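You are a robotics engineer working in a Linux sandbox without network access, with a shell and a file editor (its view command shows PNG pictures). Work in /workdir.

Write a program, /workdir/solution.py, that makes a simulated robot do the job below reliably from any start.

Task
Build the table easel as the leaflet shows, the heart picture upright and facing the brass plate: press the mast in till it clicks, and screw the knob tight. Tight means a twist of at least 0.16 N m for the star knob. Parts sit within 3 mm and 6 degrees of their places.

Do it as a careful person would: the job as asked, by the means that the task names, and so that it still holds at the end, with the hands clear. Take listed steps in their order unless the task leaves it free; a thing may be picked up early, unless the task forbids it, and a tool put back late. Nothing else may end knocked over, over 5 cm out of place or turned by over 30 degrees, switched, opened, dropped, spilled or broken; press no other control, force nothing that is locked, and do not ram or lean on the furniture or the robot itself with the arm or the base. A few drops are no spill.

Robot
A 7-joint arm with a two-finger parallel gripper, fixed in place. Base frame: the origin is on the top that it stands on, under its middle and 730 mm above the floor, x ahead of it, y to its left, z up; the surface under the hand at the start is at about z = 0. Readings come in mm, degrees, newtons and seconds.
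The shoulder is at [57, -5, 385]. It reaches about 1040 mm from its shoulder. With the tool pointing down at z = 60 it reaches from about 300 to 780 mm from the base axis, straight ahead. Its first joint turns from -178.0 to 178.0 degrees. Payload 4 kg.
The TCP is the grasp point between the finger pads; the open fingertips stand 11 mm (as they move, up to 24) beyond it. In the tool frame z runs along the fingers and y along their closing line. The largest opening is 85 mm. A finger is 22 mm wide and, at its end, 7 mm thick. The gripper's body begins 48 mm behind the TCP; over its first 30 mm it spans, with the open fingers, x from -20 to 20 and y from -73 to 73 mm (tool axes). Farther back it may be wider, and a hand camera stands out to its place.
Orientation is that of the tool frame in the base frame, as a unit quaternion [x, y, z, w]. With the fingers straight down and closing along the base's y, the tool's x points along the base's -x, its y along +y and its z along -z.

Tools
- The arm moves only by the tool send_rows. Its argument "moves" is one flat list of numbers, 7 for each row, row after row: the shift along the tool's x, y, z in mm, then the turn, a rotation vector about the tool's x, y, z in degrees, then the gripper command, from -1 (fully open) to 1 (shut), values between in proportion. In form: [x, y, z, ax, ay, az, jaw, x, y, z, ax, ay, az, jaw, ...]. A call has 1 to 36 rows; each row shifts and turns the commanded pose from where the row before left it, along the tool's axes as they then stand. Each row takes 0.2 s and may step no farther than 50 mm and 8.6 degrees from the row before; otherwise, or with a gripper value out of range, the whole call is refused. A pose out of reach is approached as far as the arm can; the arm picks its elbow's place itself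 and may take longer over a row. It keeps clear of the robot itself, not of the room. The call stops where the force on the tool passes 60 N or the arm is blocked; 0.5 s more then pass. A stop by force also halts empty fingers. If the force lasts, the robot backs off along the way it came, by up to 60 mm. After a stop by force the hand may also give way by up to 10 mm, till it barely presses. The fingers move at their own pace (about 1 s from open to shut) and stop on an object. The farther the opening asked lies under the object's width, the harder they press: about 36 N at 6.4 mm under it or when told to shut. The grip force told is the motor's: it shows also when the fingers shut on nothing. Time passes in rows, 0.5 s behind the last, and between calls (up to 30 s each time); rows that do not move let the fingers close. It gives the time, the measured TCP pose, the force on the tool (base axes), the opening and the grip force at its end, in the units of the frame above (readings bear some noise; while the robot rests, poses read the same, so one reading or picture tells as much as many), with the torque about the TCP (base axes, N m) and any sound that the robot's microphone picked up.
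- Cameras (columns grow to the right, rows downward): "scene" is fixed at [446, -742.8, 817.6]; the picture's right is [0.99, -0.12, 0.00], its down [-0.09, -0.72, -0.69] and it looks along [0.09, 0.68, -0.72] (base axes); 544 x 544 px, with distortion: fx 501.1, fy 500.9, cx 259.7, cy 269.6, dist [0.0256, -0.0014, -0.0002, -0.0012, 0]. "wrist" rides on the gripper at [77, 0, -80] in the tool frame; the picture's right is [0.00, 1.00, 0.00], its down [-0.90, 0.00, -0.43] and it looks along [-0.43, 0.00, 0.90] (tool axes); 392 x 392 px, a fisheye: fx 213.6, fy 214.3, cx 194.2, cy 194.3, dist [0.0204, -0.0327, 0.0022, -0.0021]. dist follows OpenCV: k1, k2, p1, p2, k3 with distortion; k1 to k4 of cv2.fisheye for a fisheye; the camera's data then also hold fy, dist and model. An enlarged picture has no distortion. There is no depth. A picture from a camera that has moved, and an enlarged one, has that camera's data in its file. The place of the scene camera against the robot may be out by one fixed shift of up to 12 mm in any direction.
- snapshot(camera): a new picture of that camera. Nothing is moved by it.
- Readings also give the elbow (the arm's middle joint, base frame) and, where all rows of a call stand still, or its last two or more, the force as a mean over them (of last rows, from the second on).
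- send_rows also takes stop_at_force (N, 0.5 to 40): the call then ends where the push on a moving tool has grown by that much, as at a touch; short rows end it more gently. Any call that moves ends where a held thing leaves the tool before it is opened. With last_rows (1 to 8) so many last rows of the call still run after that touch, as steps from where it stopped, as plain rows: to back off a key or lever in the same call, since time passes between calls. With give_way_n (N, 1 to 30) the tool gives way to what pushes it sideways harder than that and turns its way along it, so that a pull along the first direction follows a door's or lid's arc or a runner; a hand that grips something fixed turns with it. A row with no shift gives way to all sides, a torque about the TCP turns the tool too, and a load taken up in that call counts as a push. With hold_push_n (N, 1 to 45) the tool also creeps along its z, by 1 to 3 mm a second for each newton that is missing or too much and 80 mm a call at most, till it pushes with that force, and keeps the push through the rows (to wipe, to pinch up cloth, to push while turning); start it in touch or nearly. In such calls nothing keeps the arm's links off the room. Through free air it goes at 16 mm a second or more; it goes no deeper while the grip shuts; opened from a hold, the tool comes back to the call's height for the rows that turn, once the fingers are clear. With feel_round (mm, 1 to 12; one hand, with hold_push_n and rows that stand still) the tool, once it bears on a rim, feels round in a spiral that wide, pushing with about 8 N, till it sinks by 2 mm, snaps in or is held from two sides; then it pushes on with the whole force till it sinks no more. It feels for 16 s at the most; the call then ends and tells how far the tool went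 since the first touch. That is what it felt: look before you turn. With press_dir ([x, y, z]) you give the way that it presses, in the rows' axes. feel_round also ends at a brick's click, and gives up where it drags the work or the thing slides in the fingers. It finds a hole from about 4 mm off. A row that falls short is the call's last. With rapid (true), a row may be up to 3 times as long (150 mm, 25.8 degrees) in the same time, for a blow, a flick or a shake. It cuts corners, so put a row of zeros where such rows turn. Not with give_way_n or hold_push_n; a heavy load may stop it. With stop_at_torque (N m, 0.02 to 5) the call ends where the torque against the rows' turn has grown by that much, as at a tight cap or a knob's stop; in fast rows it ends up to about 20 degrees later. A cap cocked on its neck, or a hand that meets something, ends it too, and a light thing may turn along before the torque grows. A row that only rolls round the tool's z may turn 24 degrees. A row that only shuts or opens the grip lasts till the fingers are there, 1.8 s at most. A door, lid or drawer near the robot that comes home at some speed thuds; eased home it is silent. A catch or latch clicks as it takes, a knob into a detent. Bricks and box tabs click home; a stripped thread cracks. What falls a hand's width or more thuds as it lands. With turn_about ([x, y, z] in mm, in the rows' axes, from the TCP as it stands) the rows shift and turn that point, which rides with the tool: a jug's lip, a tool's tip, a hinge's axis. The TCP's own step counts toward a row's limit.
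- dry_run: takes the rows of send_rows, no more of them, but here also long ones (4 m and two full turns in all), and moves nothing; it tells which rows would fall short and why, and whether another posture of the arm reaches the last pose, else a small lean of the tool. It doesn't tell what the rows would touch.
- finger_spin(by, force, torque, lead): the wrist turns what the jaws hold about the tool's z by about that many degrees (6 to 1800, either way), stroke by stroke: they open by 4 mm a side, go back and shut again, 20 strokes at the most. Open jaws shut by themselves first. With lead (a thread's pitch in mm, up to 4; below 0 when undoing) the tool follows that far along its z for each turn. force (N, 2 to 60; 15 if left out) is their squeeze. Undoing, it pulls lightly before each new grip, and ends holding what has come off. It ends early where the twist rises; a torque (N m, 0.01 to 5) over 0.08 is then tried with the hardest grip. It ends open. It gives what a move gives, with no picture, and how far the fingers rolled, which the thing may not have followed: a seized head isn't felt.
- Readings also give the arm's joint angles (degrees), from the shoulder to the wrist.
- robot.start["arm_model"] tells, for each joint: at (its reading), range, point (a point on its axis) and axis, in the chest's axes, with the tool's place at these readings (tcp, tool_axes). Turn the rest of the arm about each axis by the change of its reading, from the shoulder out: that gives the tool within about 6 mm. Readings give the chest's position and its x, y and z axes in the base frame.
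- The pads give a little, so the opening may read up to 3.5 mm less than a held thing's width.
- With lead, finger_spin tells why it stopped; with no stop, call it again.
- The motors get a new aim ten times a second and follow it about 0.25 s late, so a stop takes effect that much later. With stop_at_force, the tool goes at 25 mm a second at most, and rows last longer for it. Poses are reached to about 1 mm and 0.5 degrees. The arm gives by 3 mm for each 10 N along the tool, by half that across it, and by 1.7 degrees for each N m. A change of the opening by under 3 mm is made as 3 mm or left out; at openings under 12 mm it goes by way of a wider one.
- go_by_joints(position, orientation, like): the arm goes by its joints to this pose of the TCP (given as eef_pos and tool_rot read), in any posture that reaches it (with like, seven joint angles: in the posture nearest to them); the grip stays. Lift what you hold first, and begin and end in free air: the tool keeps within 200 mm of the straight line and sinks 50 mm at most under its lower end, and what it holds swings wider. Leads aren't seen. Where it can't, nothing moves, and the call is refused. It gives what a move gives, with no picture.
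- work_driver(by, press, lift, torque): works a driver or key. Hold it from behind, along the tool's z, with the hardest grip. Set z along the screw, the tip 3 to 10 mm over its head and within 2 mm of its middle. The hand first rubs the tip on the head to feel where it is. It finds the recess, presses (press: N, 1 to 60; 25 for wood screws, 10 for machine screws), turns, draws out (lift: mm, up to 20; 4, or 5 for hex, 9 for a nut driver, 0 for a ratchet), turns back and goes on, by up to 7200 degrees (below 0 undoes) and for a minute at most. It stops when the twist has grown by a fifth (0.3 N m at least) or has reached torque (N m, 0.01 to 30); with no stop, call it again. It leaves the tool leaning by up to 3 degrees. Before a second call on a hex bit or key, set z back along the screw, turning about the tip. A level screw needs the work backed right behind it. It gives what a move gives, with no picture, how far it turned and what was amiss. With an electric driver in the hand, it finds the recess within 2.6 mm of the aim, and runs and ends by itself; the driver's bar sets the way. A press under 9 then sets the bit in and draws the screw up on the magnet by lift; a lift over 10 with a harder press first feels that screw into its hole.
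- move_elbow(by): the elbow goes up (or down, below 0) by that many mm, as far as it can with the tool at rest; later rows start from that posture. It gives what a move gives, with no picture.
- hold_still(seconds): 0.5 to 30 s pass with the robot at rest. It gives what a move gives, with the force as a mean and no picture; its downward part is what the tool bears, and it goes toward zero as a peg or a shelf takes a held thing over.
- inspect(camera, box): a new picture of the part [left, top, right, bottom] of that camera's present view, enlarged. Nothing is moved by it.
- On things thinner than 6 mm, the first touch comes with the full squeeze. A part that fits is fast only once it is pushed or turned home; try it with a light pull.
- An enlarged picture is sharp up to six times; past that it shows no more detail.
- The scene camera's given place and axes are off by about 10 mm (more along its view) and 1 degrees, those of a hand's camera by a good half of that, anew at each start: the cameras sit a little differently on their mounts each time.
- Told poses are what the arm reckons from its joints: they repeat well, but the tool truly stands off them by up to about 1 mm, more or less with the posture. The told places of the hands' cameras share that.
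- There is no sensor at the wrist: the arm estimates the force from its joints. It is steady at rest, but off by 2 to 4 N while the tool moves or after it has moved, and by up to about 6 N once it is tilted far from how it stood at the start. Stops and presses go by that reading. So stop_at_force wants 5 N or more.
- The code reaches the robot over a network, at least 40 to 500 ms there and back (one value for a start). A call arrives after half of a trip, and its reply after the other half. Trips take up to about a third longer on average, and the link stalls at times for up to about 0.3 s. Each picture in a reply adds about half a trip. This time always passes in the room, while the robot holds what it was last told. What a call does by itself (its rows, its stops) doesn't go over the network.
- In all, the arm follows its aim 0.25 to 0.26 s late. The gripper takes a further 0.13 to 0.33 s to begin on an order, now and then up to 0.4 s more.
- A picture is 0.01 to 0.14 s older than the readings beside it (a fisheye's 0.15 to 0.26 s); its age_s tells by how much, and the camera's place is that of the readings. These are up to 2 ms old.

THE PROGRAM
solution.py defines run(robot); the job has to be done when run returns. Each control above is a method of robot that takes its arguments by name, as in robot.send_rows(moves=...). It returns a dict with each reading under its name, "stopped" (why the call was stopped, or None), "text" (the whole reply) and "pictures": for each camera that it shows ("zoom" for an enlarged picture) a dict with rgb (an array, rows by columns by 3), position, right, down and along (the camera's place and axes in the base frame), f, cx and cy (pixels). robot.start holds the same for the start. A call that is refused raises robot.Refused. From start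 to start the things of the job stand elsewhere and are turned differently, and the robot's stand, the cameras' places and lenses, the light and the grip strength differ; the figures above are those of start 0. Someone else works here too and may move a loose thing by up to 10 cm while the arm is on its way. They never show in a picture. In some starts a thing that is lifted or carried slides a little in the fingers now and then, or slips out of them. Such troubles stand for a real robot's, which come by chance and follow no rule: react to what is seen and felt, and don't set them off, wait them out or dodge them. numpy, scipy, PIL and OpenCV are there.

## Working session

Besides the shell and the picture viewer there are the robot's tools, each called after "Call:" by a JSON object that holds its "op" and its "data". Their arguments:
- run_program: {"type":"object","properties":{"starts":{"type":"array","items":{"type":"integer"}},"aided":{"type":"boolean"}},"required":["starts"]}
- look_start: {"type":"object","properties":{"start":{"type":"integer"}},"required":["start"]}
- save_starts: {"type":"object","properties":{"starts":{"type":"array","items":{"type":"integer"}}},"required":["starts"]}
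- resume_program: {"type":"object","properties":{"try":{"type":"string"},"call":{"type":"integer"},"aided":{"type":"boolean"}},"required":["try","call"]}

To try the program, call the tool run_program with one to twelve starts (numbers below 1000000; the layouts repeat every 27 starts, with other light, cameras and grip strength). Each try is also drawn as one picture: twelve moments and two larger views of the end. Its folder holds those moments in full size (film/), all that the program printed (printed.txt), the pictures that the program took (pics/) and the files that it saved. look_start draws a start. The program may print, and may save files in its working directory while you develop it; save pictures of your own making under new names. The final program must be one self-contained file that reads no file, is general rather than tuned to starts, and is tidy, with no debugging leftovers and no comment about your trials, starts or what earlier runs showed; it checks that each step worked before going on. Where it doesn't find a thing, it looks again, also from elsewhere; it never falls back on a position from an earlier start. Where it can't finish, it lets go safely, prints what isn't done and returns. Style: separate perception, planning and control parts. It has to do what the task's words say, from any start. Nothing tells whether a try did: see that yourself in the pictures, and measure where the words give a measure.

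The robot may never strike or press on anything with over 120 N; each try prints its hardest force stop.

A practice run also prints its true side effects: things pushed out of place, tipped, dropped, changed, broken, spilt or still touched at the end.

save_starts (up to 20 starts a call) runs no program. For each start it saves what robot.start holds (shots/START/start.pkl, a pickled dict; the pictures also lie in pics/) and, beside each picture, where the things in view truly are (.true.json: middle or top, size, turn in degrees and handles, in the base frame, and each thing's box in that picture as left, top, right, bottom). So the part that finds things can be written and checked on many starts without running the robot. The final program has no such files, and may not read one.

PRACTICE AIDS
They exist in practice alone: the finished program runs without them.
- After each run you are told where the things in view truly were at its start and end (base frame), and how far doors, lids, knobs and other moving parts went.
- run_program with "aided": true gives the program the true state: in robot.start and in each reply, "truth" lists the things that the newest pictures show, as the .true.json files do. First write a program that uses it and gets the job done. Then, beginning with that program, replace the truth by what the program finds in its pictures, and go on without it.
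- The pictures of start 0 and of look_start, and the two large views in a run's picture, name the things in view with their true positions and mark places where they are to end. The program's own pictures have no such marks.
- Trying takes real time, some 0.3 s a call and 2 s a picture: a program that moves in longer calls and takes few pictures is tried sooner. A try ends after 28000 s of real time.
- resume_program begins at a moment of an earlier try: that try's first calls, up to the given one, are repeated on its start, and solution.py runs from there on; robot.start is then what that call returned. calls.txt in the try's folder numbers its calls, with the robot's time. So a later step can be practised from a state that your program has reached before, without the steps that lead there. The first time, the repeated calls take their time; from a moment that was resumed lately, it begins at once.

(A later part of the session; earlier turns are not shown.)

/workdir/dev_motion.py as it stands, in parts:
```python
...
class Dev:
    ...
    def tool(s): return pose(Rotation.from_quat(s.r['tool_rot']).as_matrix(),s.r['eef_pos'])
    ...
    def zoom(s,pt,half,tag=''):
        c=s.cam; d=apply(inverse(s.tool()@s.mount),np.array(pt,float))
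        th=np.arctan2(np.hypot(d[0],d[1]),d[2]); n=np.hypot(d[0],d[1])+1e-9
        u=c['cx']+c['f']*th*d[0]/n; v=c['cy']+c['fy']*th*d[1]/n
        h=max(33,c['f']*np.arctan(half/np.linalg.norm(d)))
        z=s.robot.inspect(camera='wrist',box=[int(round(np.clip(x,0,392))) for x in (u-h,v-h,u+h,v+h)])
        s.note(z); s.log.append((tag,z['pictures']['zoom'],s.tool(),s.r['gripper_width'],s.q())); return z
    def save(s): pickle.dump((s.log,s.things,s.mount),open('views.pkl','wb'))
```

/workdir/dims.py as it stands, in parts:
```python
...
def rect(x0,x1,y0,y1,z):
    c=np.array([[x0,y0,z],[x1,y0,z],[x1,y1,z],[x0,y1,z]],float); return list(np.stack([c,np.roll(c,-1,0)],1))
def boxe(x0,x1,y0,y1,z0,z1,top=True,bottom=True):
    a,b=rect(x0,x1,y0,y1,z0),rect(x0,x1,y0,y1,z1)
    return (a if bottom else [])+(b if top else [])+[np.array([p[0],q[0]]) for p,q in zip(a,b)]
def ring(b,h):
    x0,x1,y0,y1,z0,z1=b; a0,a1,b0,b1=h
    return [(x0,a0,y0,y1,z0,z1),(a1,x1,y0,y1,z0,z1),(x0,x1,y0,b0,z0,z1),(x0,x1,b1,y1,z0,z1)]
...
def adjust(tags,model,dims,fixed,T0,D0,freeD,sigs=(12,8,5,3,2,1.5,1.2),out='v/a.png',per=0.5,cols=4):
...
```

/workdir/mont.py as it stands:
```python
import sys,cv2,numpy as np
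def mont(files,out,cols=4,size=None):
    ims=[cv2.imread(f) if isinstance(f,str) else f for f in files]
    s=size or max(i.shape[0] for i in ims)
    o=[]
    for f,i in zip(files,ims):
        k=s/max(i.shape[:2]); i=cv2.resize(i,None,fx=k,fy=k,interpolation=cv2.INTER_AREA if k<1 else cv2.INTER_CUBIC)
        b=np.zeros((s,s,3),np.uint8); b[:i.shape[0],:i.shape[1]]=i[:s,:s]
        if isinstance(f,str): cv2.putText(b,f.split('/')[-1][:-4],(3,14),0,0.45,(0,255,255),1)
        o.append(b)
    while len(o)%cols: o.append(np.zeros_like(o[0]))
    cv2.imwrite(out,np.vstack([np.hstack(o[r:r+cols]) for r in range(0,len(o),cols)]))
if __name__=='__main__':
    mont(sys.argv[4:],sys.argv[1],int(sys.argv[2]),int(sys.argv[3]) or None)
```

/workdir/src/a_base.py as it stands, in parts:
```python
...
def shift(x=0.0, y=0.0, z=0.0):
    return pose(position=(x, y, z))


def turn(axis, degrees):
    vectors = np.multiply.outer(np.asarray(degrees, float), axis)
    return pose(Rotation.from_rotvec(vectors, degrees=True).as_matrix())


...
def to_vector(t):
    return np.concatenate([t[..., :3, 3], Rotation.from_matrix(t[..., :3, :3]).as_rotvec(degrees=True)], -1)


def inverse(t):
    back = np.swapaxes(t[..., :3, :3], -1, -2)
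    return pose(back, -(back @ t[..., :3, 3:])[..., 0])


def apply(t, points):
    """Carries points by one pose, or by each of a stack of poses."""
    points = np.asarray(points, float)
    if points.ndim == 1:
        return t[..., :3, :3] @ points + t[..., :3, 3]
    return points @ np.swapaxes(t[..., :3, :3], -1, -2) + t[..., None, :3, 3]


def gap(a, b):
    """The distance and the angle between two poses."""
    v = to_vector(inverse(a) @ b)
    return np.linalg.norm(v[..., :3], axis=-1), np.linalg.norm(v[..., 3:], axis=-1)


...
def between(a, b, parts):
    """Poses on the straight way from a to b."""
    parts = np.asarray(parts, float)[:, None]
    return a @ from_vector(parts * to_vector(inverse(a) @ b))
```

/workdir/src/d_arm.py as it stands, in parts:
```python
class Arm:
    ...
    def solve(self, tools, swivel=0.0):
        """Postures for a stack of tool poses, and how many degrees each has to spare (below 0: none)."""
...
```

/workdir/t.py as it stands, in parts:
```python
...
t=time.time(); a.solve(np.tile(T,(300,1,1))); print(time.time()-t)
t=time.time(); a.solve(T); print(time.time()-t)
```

View /workdir/v/a.png

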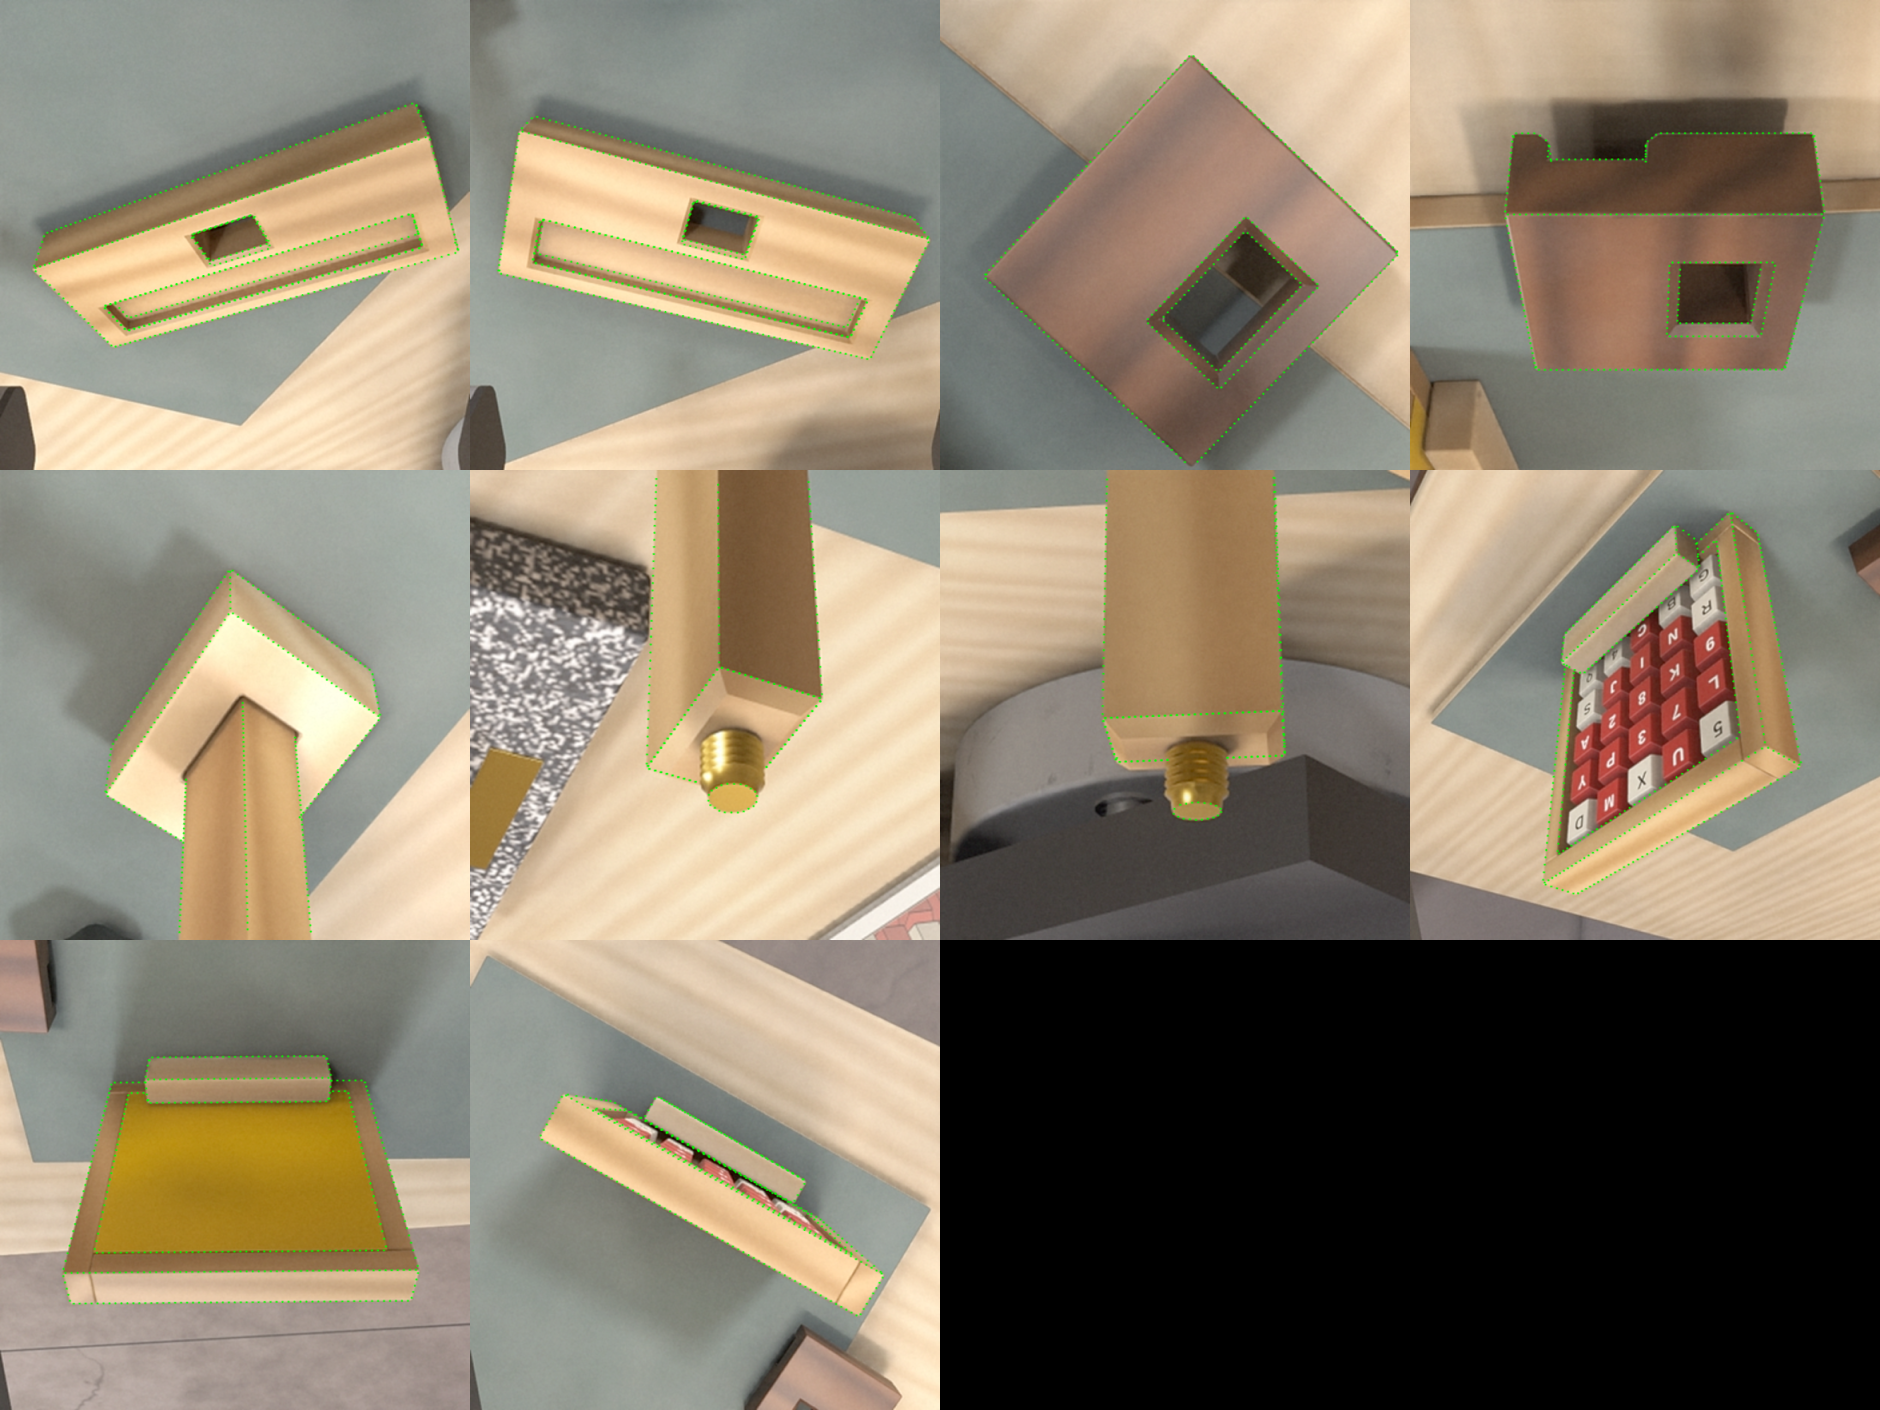

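```bash
cd /workdir; export OMP_NUM_THREADS=1 OPENBLAS_NUM_THREADS=1; cat > dims3.py <<'EOF'
from dims import *
D=pickle.load(open('D3.pkl','rb'))
ims=[]
def keep(idx):
    a=cv2.imread('v/a.png')
    for i in idx: ims.append(a[i//3*588:i//3*588+588,i%3*588:i%3*588+588])
def ledge(d):
    b=(-d.x,d.x,-d.y,d.y,0,d.z); c=d.c
    E=boxe(*b)+rect(-d.ix-c,d.ix+c,d.hy-d.iw-c,d.hy+d.iw+c,d.z)+rect(-d.ix,d.ix,d.hy-d.iw,d.hy+d.iw,d.z-c)+rect(-d.jx-c,d.jx+c,d.gy-d.jw-c,d.gy+d.jw+c,d.z)+rect(-d.jx,d.jx,d.gy-d.jw,d.gy+d.jw,d.z-c)+rect(-d.jx,d.jx,d.gy-d.jw,d.gy+d.jw,d.gz)
    return E,ring((-d.x,d.x,0,d.y,0,d.z),(-d.ix-1.6,d.ix+1.6,d.hy-d.iw-1.6,d.hy+d.iw+1.6))+ring((-d.x,d.x,-d.y,1,0,d.z),(-d.jx-1.6,d.jx+1.6,d.gy-d.jw-1.6,d.gy+d.jw+1.6))+[(-d.x,d.x,-d.y,1,0,d.gz)]
adjust(['easel ledge'],ledge,dict(x=70,y=26.5,z=18,hy=10.5,ix=11.4,iw=7.4,gy=-11.5,jx=59,jw=8.5,c=2,gz=12),['x','z'],shift(198.75,-221.84,11.3)@turn(Z,-165.8),D,False,sigs=(2,1.5,1.2,1.2,1.2)); keep([1])
def knob(d):
    a=np.radians(np.arange(0,360,10)); r=d.r+d.a*np.cos(6*a)
    E=[]
    for z,dr in ((d.z1,0),(d.z0,0)):
        c=np.c_[(r-dr)*np.cos(a),(r-dr)*np.sin(a),a*0+z]; E+=list(np.stack([c,np.roll(c,1,0)],1))
    c=np.c_[d.h*np.cos(a[::2]),d.h*np.sin(a[::2]),a[::2]*0]; E+=list(np.stack([c,np.roll(c,1,0)],1))
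    S=[(-x,x,-y,y,d.z0,d.z1) for x,y in ((15.3,3),(13,7),(9,12.5))]+[(-6,6,-6,6,0,9),(-8.5,8.5,-3,3,0,9),(-3,3,-8.5,8.5,0,9)]
    return E,S
adjust(['star knob'],knob,dict(r=14.8,a=1.2,z1=20.3,z0=7.5,h=9),['z1'],shift(294,-328,11)@turn(Z,1),D,False,sigs=(14,12,10,7,5,4,3,2,1.5,1.2,1.2)); keep([0,2,3])
mont(ims,'v/a.png',4,440)
EOF
python3 dims3.py
```

```text
rms 0.28 T [ 198.79 -222.     11.51] [-165.72    0.01   -0.75] D [-3.14 -6.12 -1.76 -0.21  0.34 -0.05]
{'x': 70.0, 'y': 26.33, 'z': 18.0, 'hy': 10.17, 'ix': 11.37, 'iw': 7.26, 'gy': -11.69, 'jx': 59.33, 'jw': 8.45, 'c': 1.52, 'gz': 12.17}
per view [0.07 0.03 0.   0.   0.   0.03]
rms 0.54 T [ 294.4  -327.7    10.55] [ 1.53 -0.01 -0.25] D [-3.14 -6.12 -1.76 -0.21  0.34 -0.05]
{'r': 15.03, 'a': -1.1, 'z1': 20.3, 'z0': 7.77, 'h': 8.96}
per view [0.17 0.22 0.17 0.01 0.   0.  ]
```

View /workdir/v/a.png

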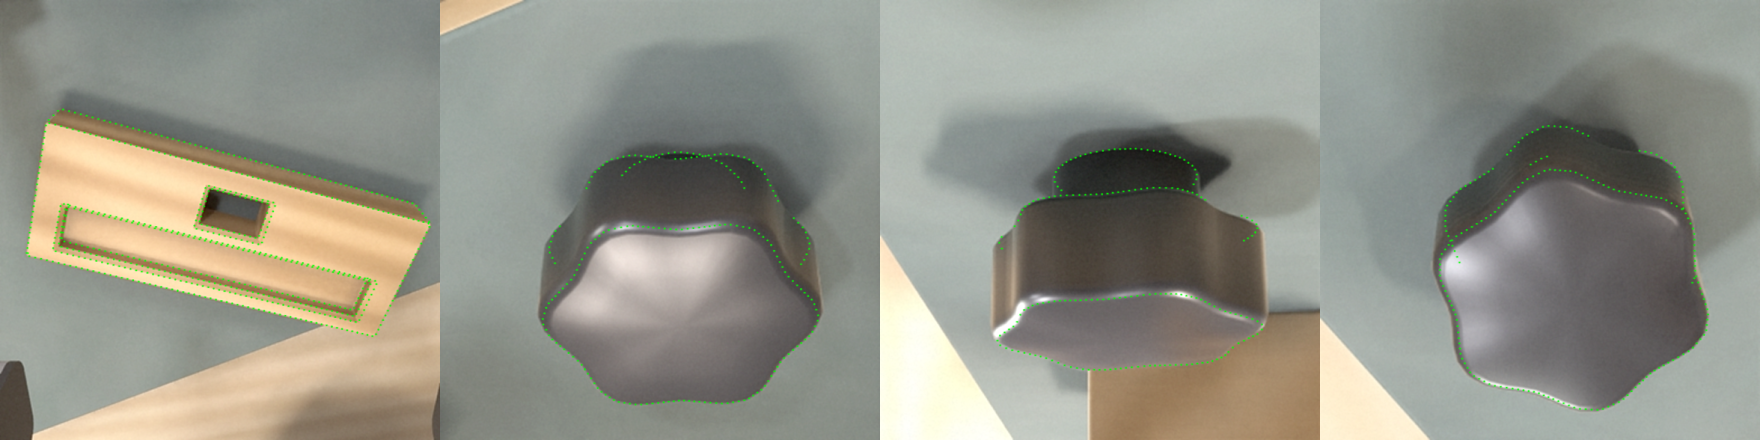

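```bash
cd /workdir; cat > dev_phys.py <<'EOF'
KNOWN={'stopped','text','clock','eef_pos','tool_rot','contact_force','torque','gripper_width','grasp_force','joint angles','elbow',"joints allow a turn about the tool's z of",'chest position','chest axes','truth','pictures'}
class Ph(Dev):
    cmd=None; jaw=-1
    def show(s,tag):
        r=s.r; print(tag,r['eef_pos'],'F',r['contact_force'],'M',r['torque'],'w',r['gripper_width'],r['grasp_force'],'|',r['stopped'] or '',{k:v for k,v in r.items() if k not in KNOWN} or '')
    def joint(s,T):
        q,sp=s.arm.solve(T[None],0)
        s.r=s.robot.go_by_joints(position=T[:3,3].tolist(),orientation=Rotation.from_matrix(T[:3,:3]).as_quat().tolist(),like=q[0].tolist()); s.cmd=T; s.show('joint')
    def line(s,T,step=30,tag='line',still=0,**kw):
        d,a=gap(s.cmd,T); n=int(max(1,np.ceil(d/step),np.ceil(a/8)))
        P=between(s.cmd,T,np.arange(n+1)/n); rows=np.c_[to_vector(inverse(P[:-1])@P[1:]),np.full(n,s.jaw)]
        rows=np.vstack([rows]+[[0,0,0,0,0,0,s.jaw]]*still)
        s.r=s.robot.send_rows(moves=rows.ravel().tolist(),**kw); s.cmd=s.tool() if s.r['stopped'] else T; s.show(tag)
    def grip(s,w):
        s.jaw=1-2*w/85; s.r=s.robot.send_rows(moves=[0,0,0,0,0,0,s.jaw]); s.show('grip')
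    def look(s,pt,half,tag=''): s.zoom(pt,half,tag)
    def scene(s,pt,half):
        c=s.sc
        d=np.array([c['right'],c['down'],c['along']])@(np.array(pt)-c['position'])
        u=c['cx']+c['f']*d[0]/d[2]; v=c['cy']+c['f']*d[1]/d[2]; h=c['f']*half/d[2]
        z=s.robot.inspect(camera='scene',box=[int(round(np.clip(x,0,544))) for x in (u-h,v-h,u+h,v+h)])
        print('   truth',[(t['name'][-6:],t['centre'],t['yaw'],t['tilt'],t['foot_top_z']) for t in z.get('truth',[]) if 'board' not in t['name'] and 'leaf' not in t['name']])
def G(x,y,z,yaw,lean=0): return shift(x,y,z)@turn(Z,yaw)@turn(X,180)@turn(Y,lean)
UP=lambda h,T: shift(z=h)@T
EOF
cat src/a_base.py src/d_arm.py dev_motion.py dev_phys.py > solution.py; cat >> solution.py <<'EOF'
def run(robot):
    d=Ph(robot); d.sc=robot.start['pictures']['scene']
    F=shift(470.2,-78.2,2.2)@turn(Z,-122)
    M=shift(330.5,-257.1,11)@turn(Z,55.4)
    g=G(0,0,150,0); P=F@shift(0,20,27)@turn(Z,180)
    d.joint(UP(100,M@g)); d.grip(45); d.line(M@g); d.grip(0); d.line(UP(70,M@g))
    d.look(apply(d.cmd,[0,0,70.]),110,'mast in hand')
    d.joint(UP(60,P@g)); d.line(UP(33,P@g),still=3); d.look(apply(d.cmd,[0,0,150.]),35,'mast tip'); d.scene(apply(F,[0,20,70.]),100)
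    for h in (24,18,12,8,6,4,2,0,-2,-4,-6,-8,-10):
        d.line(UP(h,P@g),step=2,tag=f'h{h}',still=3)
        if abs(d.r['contact_force'][2])>30: break
    d.scene(apply(F,[0,20,130.]),120)
    d.line(UP(3,d.cmd)); d.grip(45); d.line(UP(80,d.cmd)); d.scene(apply(F,[0,20,130.]),120)
    # ledge
    L=shift(198.8,-222,11.2)@turn(Z,-165.7); P=F@shift(0,9.5,52)
    g=G(-55,0,20,180,-22)
    print(d.arm.solve(np.array([L@g,P@g])))
    d.grip(75); d.joint(UP(220,L@g)); d.line(L@g); d.grip(0); d.line(UP(230,L@g)); d.look(apply(d.cmd@inverse(g),[0,0,18.]),85,'ledge in hand')
    d.joint(UP(170,P@g)); d.line(UP(152,P@g),still=3); d.look(apply(d.cmd@inverse(g),[0,0,18.]),50,'ledge over mast'); d.scene(apply(F,[0,20,200.]),100)
    for h in (143,136,130,110,70,30,8,3,0,-3):
        d.line(UP(h,P@g),step=5,tag=f'h{h}',still=3,stop_at_force=15)
        if d.r['stopped']: break
    d.scene(apply(F,[0,20,130.]),120)
    d.grip(75); d.line(d.cmd@shift(z=-60)); d.line(UP(160,d.cmd))
    d.save()
EOF
```

```text
(no output)
```

Call:
{"op": "run_program", "data": {"starts": [0], "aided": true}}

```text
start 0: the program ran to its end; ended at 87 s after 52 calls; force stops 0; side effects: none; picture: runs/007_start0/film.png
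truly, at the start (base frame, mm): easel foot middle [472.0, -79.0, 26.0], turned -122.0 degrees; easel ledge middle [200.0, -223.0, 18.0], turned -166.0 degrees; heart picture middle [749.0, 106.0, 68.0], turned 40.0 degrees; top holder middle [624.0, 92.0, 18.0], turned 37.0 degrees; easel mast middle [333.0, -258.0, 95.0], turned 55.0 degrees; star knob middle [296.0, -329.0, 20.0], turned 1.0 degrees; easel leaflet middle [360.0, 219.0, 133.0], turned 45.0 degrees; picture board middle [712.0, 180.0, 15.0], turned 40.0 degrees
truly, at the end (base frame, mm): easel foot middle [472.0, -79.0, 26.0], turned -122.0 degrees; easel ledge middle [480.0, -84.0, 61.0], turned -121.0 degrees; heart picture middle [749.0, 106.0, 68.0], turned 40.0 degrees; top holder middle [624.0, 92.0, 18.0], turned 37.0 degrees; easel mast middle [489.0, -89.0, 116.0], turned 58.0 degrees; star knob middle [296.0, -328.0, 20.0], turned 2.0 degrees; easel leaflet middle [360.0, 219.0, 133.0], turned 45.0 degrees; picture board middle [712.0, 180.0, 15.0], turned 40.0 degrees; mast board middle [253.0, -240.0, 17.0], turned 55.0 degrees
mean force': [-1.94, -0.29, 1.55]}
line [252.0, -208.3, 262.3] F [-0.8, 0.7, -1.7] M [-0.05, 0.08, -0.01] w 53.1 35.4 |  
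joint [508.1, -35.9, 244.3] F [-0.2, -1.5, -3.1] M [0.07, 0.0, -0.05] w 53.1 35.7 |  
line [507.4, -36.1, 226.5] F [-0.6, -0.8, -0.2] M [0.21, -0.04, 0.04] w 53.1 36.1 |  {'mean force': [-0.35, -0.64, -0.56]}
   truth [('l foot', [472.0, -79.0, 26.0], -122.0, 0, [0.0, 52.0]), (' ledge', [479.0, -83.0, 212.0], -122.0, 0, [203.0, 221.0]), ('icture', [749.0, 106.0, 68.0], 40.0, 0, [9.0, 126.0]), ('holder', [624.0, 92.0, 18.0], 37.0, 0, [9.0, 27.0]), ('l mast', [489.0, -89.0, 116.0], 58.0, 0, [30.0, 202.0]), ('r knob', [296.0, -328.0, 20.0], 2.0, 0, [9.0, 30.0])]
h143 [507.3, -36.6, 216.9] F [1.0, 0.6, 0.0] M [0.02, 0.25, -0.05] w 53.1 34.9 |  {'mean force': [1.08, 0.44, -0.08]}
h136 [508.0, -36.8, 210.2] F [3.3, -1.9, -0.1] M [0.27, 0.12, 0.11] w 53.1 35.6 |  {'mean force': [3.13, -1.8, -0.12]}
h130 [507.6, -37.3, 205.1] F [3.0, -2.9, 0.5] M [0.25, -0.04, 0.03] w 53.1 35.2 |  {'mean force': [2.88, -2.74, 0.59]}
h110 [507.7, -37.4, 184.5] F [3.9, -2.4, 0.2] M [0.18, 0.07, 0.2] w 53.1 35.3 |  {'mean force': [3.86, -2.39, 0.08]}
h70 [507.9, -36.9, 144.9] F [3.6, -3.5, 3.3] M [0.13, 0.04, 0.18] w 53.1 35.2 |  {'mean force': [3.44, -3.19, 2.98]}
h30 [508.2, -36.8, 105.4] F [2.5, -3.5, 1.1] M [0.03, 0.09, 0.11] w 53.1 36.1 |  {'mean force': [2.43, -3.48, 1.19]}
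h8 [508.0, -36.6, 82.9] F [1.0, -2.7, 1.6] M [0.09, -0.29, 0.15] w 53.1 35.7 |  {'mean force': [0.97, -2.69, 1.8]}
h3 [508.2, -36.8, 78.1] F [1.3, -1.8, 2.4] M [0.03, -0.28, 0.11] w 53.1 34.7 |  {'mean force': [1.25, -1.96, 2.51]}
h0 [508.2, -36.8, 75.7] F [0.5, -1.6, 2.5] M [0.05, -0.28, 0.12] w 53.1 35.2 |  {'mean force': [0.48, -1.48, 2.62]}
h-3 [508.3, -36.9, 75.3] F [-0.6, -1.2, 9.4] M [0.01, -0.04, 0.06] w 53.1 35.2 |  {'mean force': [-0.59, -1.03, 9.0]}
   truth [('l foot', [472.0, -79.0, 26.0], -122.0, 0, [0.0, 52.0]), (' ledge', [480.0, -83.0, 61.0], -121.0, 0, [52.0, 71.0]), ('icture', [749.0, 106.0, 68.0], 40.0, 0, [9.0, 126.0]), ('holder', [624.0, 92.0, 18.0], 37.0, 0, [9.0, 27.0]), ('l mast', [489.0, -89.0, 116.0], 58.0, 0, [30.0, 202.0]), ('r knob', [296.0, -328.0, 20.0], 2.0, 0, [9.0, 30.0])]
grip [508.3, -36.9, 75.2] F [-2.1, 1.2, 1.3] M [0.03, -0.24, 0.03] w 75.2 0.0 |  {'mean force': [-1.72, 0.83, 1.79]}
line [519.2, -17.2, 127.2] F [-0.7, -1.1, -1.0] M [0.17, 0.13, -0.06] w 75.2 0.0 |  
line [519.2, -17.2, 287.3] F [0.3, -0.8, -0.6] M [0.19, 0.17, -0.12] w 75.2 0.0 |
```

```bash
cd /workdir; d=$(ls -d runs/* | tail -1); echo $d; cat $d/printed.txt | cut -c1-250; python3 mont.py v/a.png 5 360 $d/pics/*zoom.png; tail -1 $d/calls.txt
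```

```text
runs/007_start0
joint [330.4, -256.8, 261.2] F [0.1, 0.2, -0.5] M [-0.06, 0.06, 0.06] w 85.1 0.1 |  
grip [330.5, -257.5, 261.1] F [-0.2, 0.2, -0.9] M [0.0, 0.07, 0.05] w 45.1 0.0 |  {'mean force': [-0.04, 0.23, -0.81]}
line [330.1, -257.7, 161.2] F [0.4, 0.2, 1.2] M [0.01, 0.12, -0.08] w 45.1 0.1 |  
grip [330.3, -257.4, 161.4] F [2.0, 0.6, 0.0] M [-0.14, 0.19, -0.1] w 14.1 35.6 |  {'mean force': [1.22, 0.74, 0.42]}
line [330.4, -256.7, 230.9] F [1.0, -0.2, -1.1] M [0.05, 0.21, -0.05] w 14.1 35.5 |  
joint [487.4, -88.4, 239.0] F [-0.5, 0.7, -0.7] M [0.04, 0.06, -0.17] w 14.1 36.1 |  
line [487.0, -88.9, 212.1] F [-0.2, 0.1, 0.2] M [-0.09, -0.06, -0.07] w 14.1 35.7 |  {'mean force': [0.04, 0.14, -0.16]}
   truth [('l foot', [472.0, -79.0, 26.0], -122.0, 0, [0.0, 52.0]), (' ledge', [200.0, -222.0, 18.0], -166.0, 0, [9.0, 27.0]), ('icture', [749.0, 106.0, 68.0], 40.0, 0, [9.0, 126.0]), ('holder', [624.0, 92.0, 18.0], 37.0, 0, [9.0, 27.0]), ('l mast', 
h24 [487.3, -88.9, 203.0] F [-0.1, -0.6, -1.6] M [0.2, -0.07, -0.1] w 14.1 35.9 |  {'mean force': [0.04, -0.6, -1.51]}
h18 [487.6, -88.7, 197.3] F [-0.7, -1.2, -0.9] M [-0.07, -0.42, -0.02] w 14.1 35.6 |  {'mean force': [-0.59, -0.59, -1.05]}
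h12 [487.7, -88.8, 191.3] F [0.2, 1.2, 0.0] M [-0.36, -0.13, 0.01] w 14.1 35.2 |  {'mean force': [0.37, 1.01, 0.02]}
h8 [487.4, -89.1, 187.2] F [1.4, 0.5, 0.4] M [-0.23, 0.04, 0.07] w 14.1 35.8 |  {'mean force': [1.45, 0.46, 0.46]}
h6 [487.7, -89.1, 185.2] F [-0.2, 0.4, 0.6] M [-0.15, -0.18, 0.05] w 14.1 36.3 |  {'mean force': [-0.06, 0.23, 0.47]}
h4 [487.1, -89.3, 184.0] F [0.3, -0.1, 1.3] M [-0.17, -0.22, 0.0] w 14.1 35.7 |  {'mean force': [-0.05, 0.02, 1.28]}
h2 [487.4, -89.4, 183.9] F [-0.1, 0.0, 4.6] M [-0.14, -0.11, 0.03] w 14.1 35.5 |  {'mean force': [-0.02, 0.12, 4.49]}
h0 [487.5, -89.2, 183.8] F [-0.3, 0.2, 8.2] M [-0.19, -0.1, -0.02] w 14.1 36.1 |  {'mean force': [-0.57, 0.06, 8.12]}
h-2 [488.1, -89.4, 183.6] F [-1.2, 0.9, 12.1] M [-0.23, -0.03, -0.06] w 14.1 36.0 |  {'mean force': [-1.42, 0.93, 12.2]}
h-4 [488.6, -89.9, 182.5] F [-2.1, 0.4, 14.8] M [-0.2, 0.0, -0.07] w 14.1 35.5 |  {'mean force': [-2.01, 0.6, 14.78], 'heard': 'snap'}
h-6 [488.7, -89.9, 182.5] F [-3.4, 0.0, 18.8] M [-0.2, 0.06, -0.08] w 14.1 36.0 |  {'mean force': [-3.46, 0.13, 18.95]}
h-8 [488.7, -89.9, 182.5] F [-3.5, 0.2, 22.6] M [-0.21, 0.09, -0.09] w 14.1 35.9 |  {'mean force': [-3.51, 0.28, 22.62]}
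h-10 [488.7, -89.9, 182.5] F [-4.6, 0.4, 26.8] M [-0.21, 0.14, -0.09] w 14.1 35.6 |  {'mean force': [-4.78, 0.42, 26.73]}
   truth [('l foot', [472.0, -79.0, 26.0], -122.0, 0, [0.0, 52.0]), (' ledge', [200.0, -222.0, 18.0], -166.0, 0, [9.0, 27.0]), ('icture', [749.0, 106.0, 68.0], 40.0, 0, [9.0, 126.0]), ('holder', [624.0, 92.0, 18.0], 37.0, 0, [9.0, 27.0]), ('l mast', 
line [488.6, -89.9, 182.5] F [-3.1, 0.0, 20.4] M [-0.19, 0.08, -0.09] w 14.1 35.8 |  
grip [488.6, -89.9, 182.4] F [-1.2, 0.7, 0.4] M [-0.06, -0.05, -0.07] w 44.8 0.0 |  {'mean force': [-1.08, 0.66, 0.42]}
line [487.0, -89.1, 252.3] F [-0.4, -0.5, -1.7] M [-0.01, -0.02, 0.02] w 44.8 0.1 |  
   truth [('l foot', [472.0, -79.0, 26.0], -122.0, 0, [0.0, 52.0]), (' ledge', [200.0, -222.0, 18.0], -166.0, 0, [9.0, 27.0]), ('icture', [749.0, 106.0, 68.0], 40.0, 0, [9.0, 126.0]), ('holder', [624.0, 92.0, 18.0], 37.0, 0, [9.0, 27.0]), ('l mast', 
(array([[-30.778934  ,  53.93703289,   0.        , 123.56407798,
         41.03441102,  23.82293012,   4.38992027],
       [  6.76019012,  54.88113086,   0.        ,  92.70640767,
         22.79142475,  48.92177131,  33.67620882]]), array([15.82293012, 40.92177131]))
grip [487.0, -89.1, 252.4] F [-0.5, -0.5, -1.7] M [0.03, -0.05, -0.01] w 74.9 0.0 |  {'mean force': [-0.37, -0.47, -1.63]}
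joint [251.9, -208.6, 251.7] F [0.6, -0.3, -0.4] M [0.12, 0.22, -0.04] w 74.9 0.1 |  
line [252.1, -208.0, 31.1] F [-1.4, -0.5, -0.6] M [0.09, -0.11, 0.21] w 74.9 0.1 |  
grip [252.3, -208.0, 32.2] F [-2.1, -0.1, 2.2] M [0.05, -0.16, 0.21] w 53.1 34.8 |  {'mean force': [-1.94, -0.29, 1.55]}
line [252.0, -208.3, 262.3] F [-0.8, 0.7, -1.7] M [-0.05, 0.08, -0.01] w 53.1 35.4 |  
joint [508.1, -35.9, 244.3] F [-0.2, -1.5, -3.1] M [0.07, 0.0, -0.05] w 53.1 35.7 |  
line [507.4, -36.1, 226.5] F [-0.6, -0.8, -0.2] M [0.21, -0.04, 0.04] w 53.1 36.1 |  {'mean force': [-0.35, -0.64, -0.56]}
   truth [('l foot', [472.0, -79.0, 26.0], -122.0, 0, [0.0, 52.0]), (' ledge', [479.0, -83.0, 212.0], -122.0, 0, [203.0, 221.0]), ('icture', [749.0, 106.0, 68.0], 40.0, 0, [9.0, 126.0]), ('holder', [624.0, 92.0, 18.0], 37.0, 0, [9.0, 27.0]), ('l mast
h143 [507.3, -36.6, 216.9] F [1.0, 0.6, 0.0] M [0.02, 0.25, -0.05] w 53.1 34.9 |  {'mean force': [1.08, 0.44, -0.08]}
h136 [508.0, -36.8, 210.2] F [3.3, -1.9, -0.1] M [0.27, 0.12, 0.11] w 53.1 35.6 |  {'mean force': [3.13, -1.8, -0.12]}
h130 [507.6, -37.3, 205.1] F [3.0, -2.9, 0.5] M [0.25, -0.04, 0.03] w 53.1 35.2 |  {'mean force': [2.88, -2.74, 0.59]}
h110 [507.7, -37.4, 184.5] F [3.9, -2.4, 0.2] M [0.18, 0.07, 0.2] w 53.1 35.3 |  {'mean force': [3.86, -2.39, 0.08]}
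h70 [507.9, -36.9, 144.9] F [3.6, -3.5, 3.3] M [0.13, 0.04, 0.18] w 53.1 35.2 |  {'mean force': [3.44, -3.19, 2.98]}
h30 [508.2, -36.8, 105.4] F [2.5, -3.5, 1.1] M [0.03, 0.09, 0.11] w 53.1 36.1 |  {'mean force': [2.43, -3.48, 1.19]}
h8 [508.0, -36.6, 82.9] F [1.0, -2.7, 1.6] M [0.09, -0.29, 0.15] w 53.1 35.7 |  {'mean force': [0.97, -2.69, 1.8]}
h3 [508.2, -36.8, 78.1] F [1.3, -1.8, 2.4] M [0.03, -0.28, 0.11] w 53.1 34.7 |  {'mean force': [1.25, -1.96, 2.51]}
h0 [508.2, -36.8, 75.7] F [0.5, -1.6, 2.5] M [0.05, -0.28, 0.12] w 53.1 35.2 |  {'mean force': [0.48, -1.48, 2.62]}
h-3 [508.3, -36.9, 75.3] F [-0.6, -1.2, 9.4] M [0.01, -0.04, 0.06] w 53.1 35.2 |  {'mean force': [-0.59, -1.03, 9.0]}
   truth [('l foot', [472.0, -79.0, 26.0], -122.0, 0, [0.0, 52.0]), (' ledge', [480.0, -83.0, 61.0], -121.0, 0, [52.0, 71.0]), ('icture', [749.0, 106.0, 68.0], 40.0, 0, [9.0, 126.0]), ('holder', [624.0, 92.0, 18.0], 37.0, 0, [9.0, 27.0]), ('l mast', 
grip [508.3, -36.9, 75.2] F [-2.1, 1.2, 1.3] M [0.03, -0.24, 0.03] w 75.2 0.0 |  {'mean force': [-1.72, 0.83, 1.79]}
line [519.2, -17.2, 127.2] F [-0.7, -1.1, -1.0] M [0.17, 0.13, -0.06] w 75.2 0.0 |  
line [519.2, -17.2, 287.3] F [0.3, -0.8, -0.6] M [0.19, 0.17, -0.12] w 75.2 0.0 |  
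52 86.6 s send_rows
```

View /workdir/v/a.png

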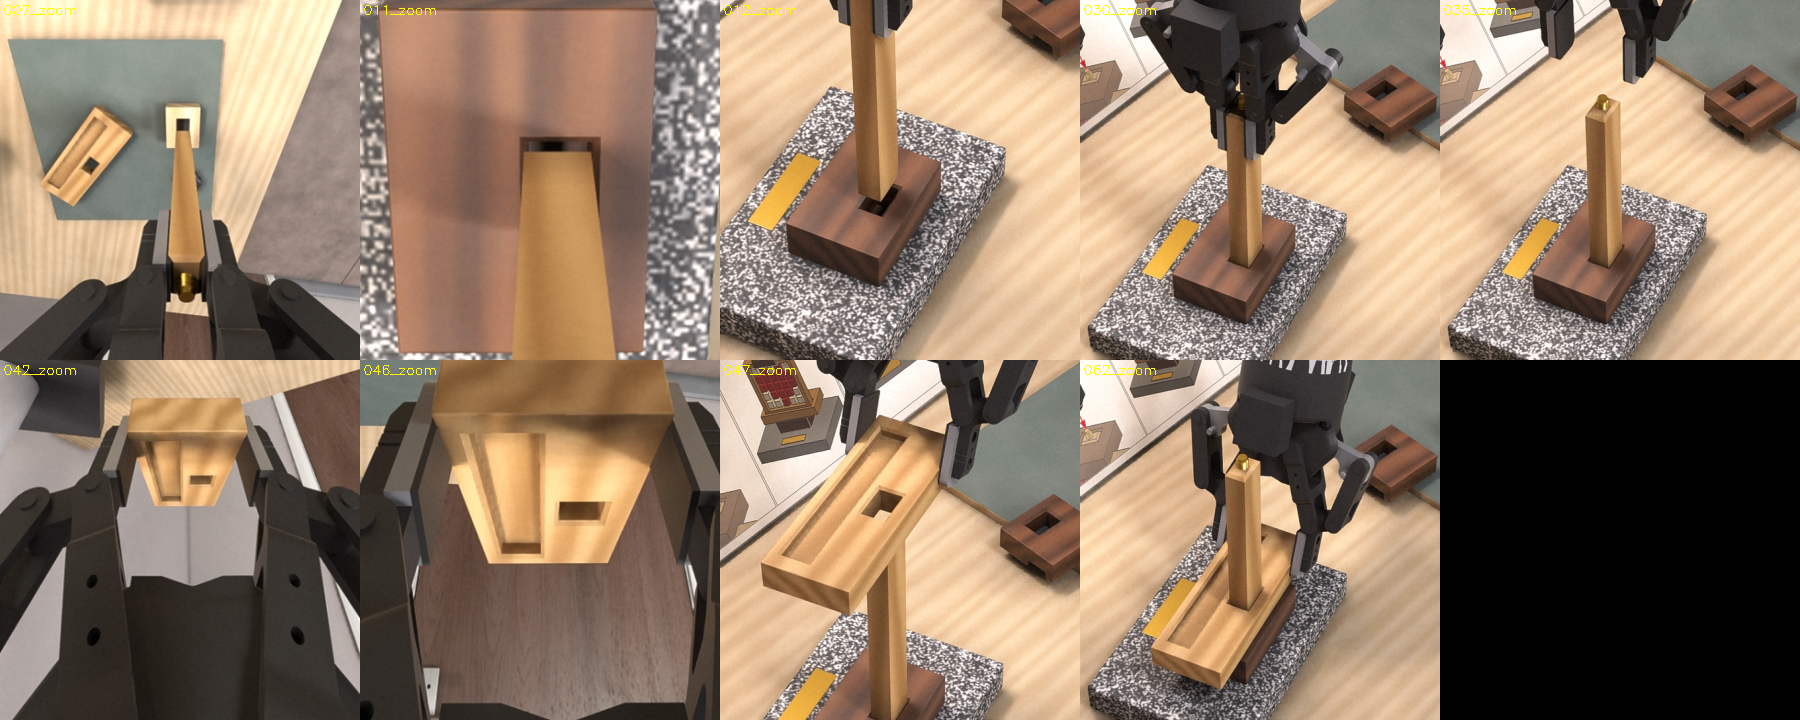

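```bash
cd /workdir; sed -i "s/^        print('   truth',.*/        print('   truth',[(t['name'][-6:],t['centre'],t['yaw'],t['tilt']) for t in z.get('truth',[]) if t['name'][-4:] in s.watch])/; s/cmd=None; jaw=-1/cmd=None; jaw=-1; watch=[]/; s/'truth','pictures'}/'truth','pictures','mean force'}/" dev_phys.py
cat src/a_base.py src/d_arm.py dev_motion.py dev_phys.py > solution.py; cat >> solution.py <<'EOF'
def run(robot):
    now=robot.start
    robot.start=pickle.load(open('/workdir/shots/0/start.pkl','rb'))
    d=Ph(robot); d.sc=robot.start['pictures']['scene']; d.r=now; d.cmd=d.tool(); d.jaw=1-2*75/85
    F=shift(470.2,-78.2,2.2)@turn(Z,-122)
    C=shift(746.7,106.35,11.2)@turn(Z,40.4); P=F@shift(0,-2,64)
    g=G(-38,0,120,0,10); d.watch=['ture']
    print(d.arm.solve(np.array([C@g,P@g])))
    d.joint(UP(130,C@g)); d.grip(40); d.line(C@g); d.grip(0); d.line(UP(130,C@g)); d.look(apply(d.cmd@inverse(g),[20,0,90.]),85,'pic in hand')
    d.joint(UP(70,P@g)); d.line(UP(15,P@g),still=3); d.look(apply(d.cmd@inverse(g),[30,0,60.]),75,'pic over ledge'); d.scene(apply(F,[0,20,130.]),110)
    for h in (5,2,0,-3):
        d.line(UP(h,P@g),step=3,tag=f'h{h}',still=3,stop_at_force=10)
        if d.r['stopped']: break
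    d.grip(30); d.line(d.cmd@shift(z=-40)); d.line(UP(40,d.cmd)); d.scene(apply(F,[0,20,130.]),110)
    H=shift(622.2,92.65,11.1)@turn(Z,36.9); P=F@shift(0,9.5,175); d.watch=['ture','lder']
    g=G(0,0,23,0,0)
    print(d.arm.solve(np.array([H@g,P@g])))
    d.grip(75); d.joint(UP(240,H@g)); d.line(H@g); d.grip(0); d.line(UP(240,H@g)); d.look(apply(d.cmd@inverse(g),[0,0,18.]),45,'holder in hand')
    d.joint(UP(60,P@g)); d.line(UP(32,P@g),still=3); d.scene(apply(F,[0,20,200.]),70)
    for h in (18,12,5,2,0,-3):
        d.line(UP(h,P@g),step=3,tag=f'h{h}',still=3,stop_at_force=10)
        if d.r['stopped']: break
    d.grip(75); d.line(UP(70,d.cmd)); d.look(apply(F,[0,10,190.]),45,'holder on'); d.scene(apply(F,[0,20,200.]),70)
    K=shift(294.4,-327.7,11)@turn(Z,1.5); P=F@shift(0,20,194); d.watch=['knob']
    g=G(0,0,31,0,0)
    d.grip(55); d.joint(UP(220,K@g)); d.line(K@g); d.grip(0); d.line(UP(240,K@g)); d.look(apply(d.cmd@inverse(g),[0,0,10.]),28,'knob in hand')
    P=P@turn(Z,180)
    d.joint(UP(40,P@g)); d.line(UP(14,P@g),still=3); d.look(apply(d.cmd@inverse(g),[0,0,0.]),40,'knob over'); d.scene(apply(F,[0,20,200.]),70)
    for h in (8,6,4,2,0,-3):
        d.line(UP(h,P@g),step=2,tag=f'h{h}',still=3)
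        if d.r['contact_force'][2]>4: break
    d.scene(apply(F,[0,20,200.]),70)
    for i in range(8):
        d.r=robot.finger_spin(by=360,force=15,torque=0.25,lead=1.25); d.show('spin'); print(d.r['joint angles'])
        d.scene(apply(F,[0,20,200.]),70)
        if d.r['stopped']: break
    d.cmd=d.tool(); d.jaw=-.5; d.line(UP(60,d.cmd))
    d.save()
EOF
```

```text
(no output)
```

Call:
{"op": "resume_program", "data": {"try": "runs/007_start0", "call": 52, "aided": true}}

```text
start 0: the program ran to its end; ended at 398 s after 61 calls; force stops 0; side effects: none; picture: runs/008_start0/film.png
truly, at the start (base frame, mm): easel foot middle [472.0, -79.0, 26.0], turned -122.0 degrees; easel ledge middle [200.0, -223.0, 18.0], turned -166.0 degrees; heart picture middle [749.0, 106.0, 68.0], turned 40.0 degrees; top holder middle [624.0, 92.0, 18.0], turned 37.0 degrees; easel mast middle [333.0, -258.0, 95.0], turned 55.0 degrees; star knob middle [296.0, -329.0, 20.0], turned 1.0 degrees; easel leaflet middle [360.0, 219.0, 133.0], turned 45.0 degrees; picture board middle [712.0, 180.0, 15.0], turned 40.0 degrees
truly, at the end (base frame, mm): easel foot middle [472.0, -79.0, 26.0], turned -122.0 degrees; easel ledge middle [480.0, -84.0, 61.0], turned -120.0 degrees; heart picture middle [596.0, -63.0, 24.0], turned -105.0 degrees; top holder middle [480.0, -84.0, 79.0], turned -122.0 degrees; easel mast middle [489.0, -89.0, 116.0], turned 58.0 degrees; star knob middle [489.0, -89.0, 204.0], turned 61.0 degrees; easel leaflet middle [360.0, 219.0, 133.0], turned 45.0 degrees; mast board middle [253.0, -240.0, 17.0], turned 55.0 degrees; picture board middle [712.0, 180.0, 15.0], turned 40.0 degrees
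, [595.0, -63.0, 25.0], -105.0, 73), ('holder', [480.0, -84.0, 79.0], -122.0, 0)]
grip [478.2, -82.8, 267.5] F [0.3, 1.1, -2.6] M [-0.18, 0.4, -0.18] w 54.7 0.0 |  
joint [294.2, -327.5, 261.8] F [-0.8, 0.1, 0.2] M [0.06, -0.08, -0.16] w 54.7 0.1 |  
line [294.0, -327.7, 41.6] F [1.1, 1.6, -0.4] M [-0.05, 0.48, -0.02] w 54.7 0.1 |  
grip [293.8, -327.8, 42.0] F [1.4, 1.7, 0.2] M [-0.12, 0.45, -0.02] w 32.0 35.5 |  
line [294.1, -328.0, 282.4] F [0.1, 0.9, -0.7] M [-0.18, 0.13, -0.06] w 32.0 35.6 |  
joint [486.9, -88.3, 267.2] F [-2.3, 1.5, -0.9] M [-0.24, -0.23, 0.01] w 32.0 35.6 |  
line [487.2, -88.7, 241.1] F [-0.4, 0.5, -0.4] M [-0.05, 0.11, -0.01] w 32.0 35.7 |  
   truth [('r knob', [488.0, -87.0, 219.0], 58.0, 0)]
h8 [487.7, -90.5, 234.3] F [2.7, -1.7, -2.6] M [-0.05, 0.26, 0.01] w 32.0 35.3 |  
h6 [487.8, -90.4, 234.3] F [1.6, -3.1, 1.6] M [0.02, 0.31, 0.01] w 32.0 35.8 |  
h4 [487.8, -90.4, 234.3] F [0.5, -1.4, 5.9] M [0.02, 0.35, 0.0] w 32.0 35.5 |  
   truth [('r knob', [489.0, -89.0, 212.0], 58.0, 0)]
spin [488.4, -89.3, 233.3] F [0.3, 0.4, -2.1] M [-0.08, 0.18, -0.06] w 47.7 0.1 |  {'fingers rolled': 360.0, 'strokes': 3}
[15.8, 33.0, 41.0, 104.3, -26.7, 52.5, -84.6]
   truth [('r knob', [489.0, -89.0, 210.0], 58.0, 0)]
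spin [488.7, -88.9, 232.4] F [0.8, -0.1, 1.2] M [0.18, 0.27, -0.06] w 47.7 0.1 |  {'fingers rolled': 360.0, 'strokes': 4}
[14.3, 32.3, 38.3, 104.6, -25.0, 51.3, -86.4]
   truth [('r knob', [489.0, -89.0, 209.0], 58.0, 0)]
spin [488.4, -88.8, 231.5] F [-0.4, -1.2, -0.1] M [0.2, 0.11, -0.1] w 47.7 0.1 |  {'fingers rolled': 360.0, 'strokes': 4}
[14.4, 32.2, 38.4, 105.0, -25.3, 50.8, -86.1]
   truth [('r knob', [489.0, -89.0, 208.0], 58.0, 0)]
spin [488.4, -89.1, 230.0] F [0.4, -0.6, 0.0] M [-0.01, 0.32, 0.02] w 47.7 0.1 |  {'fingers rolled': 360.0, 'strokes': 4}
[14.6, 32.4, 38.8, 105.2, -25.9, 50.5, -85.3]
   truth [('r knob', [489.0, -89.0, 207.0], 58.0, 0)]
spin [488.7, -88.9, 229.3] F [-1.1, 0.1, -0.7] M [-0.01, -0.12, 0.05] w 47.7 0.1 |  {'fingers rolled': 360.0, 'strokes': 4}
[14.4, 32.5, 38.4, 105.1, -25.5, 50.5, -85.7]
   truth [('r knob', [489.0, -89.0, 205.0], 58.0, 0)]
spin [488.5, -88.8, 228.1] F [-3.5, 0.1, -0.5] M [-0.06, -0.2, -0.07] w 47.7 0.0 | the twist at the wrist rose to the torque asked for {'fingers rolled': 328.0, 'strokes': 5}
[3.8, 30.1, 22.1, 104.4, -14.2, 47.9, -32.1]
   truth [('r knob', [489.0, -89.0, 204.0], 61.0, 0)]
line [488.4, -88.6, 288.4] F [0.1, -1.8, -0.8] M [0.22, 0.21, 0.12] w 63.7 0.0 |
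```

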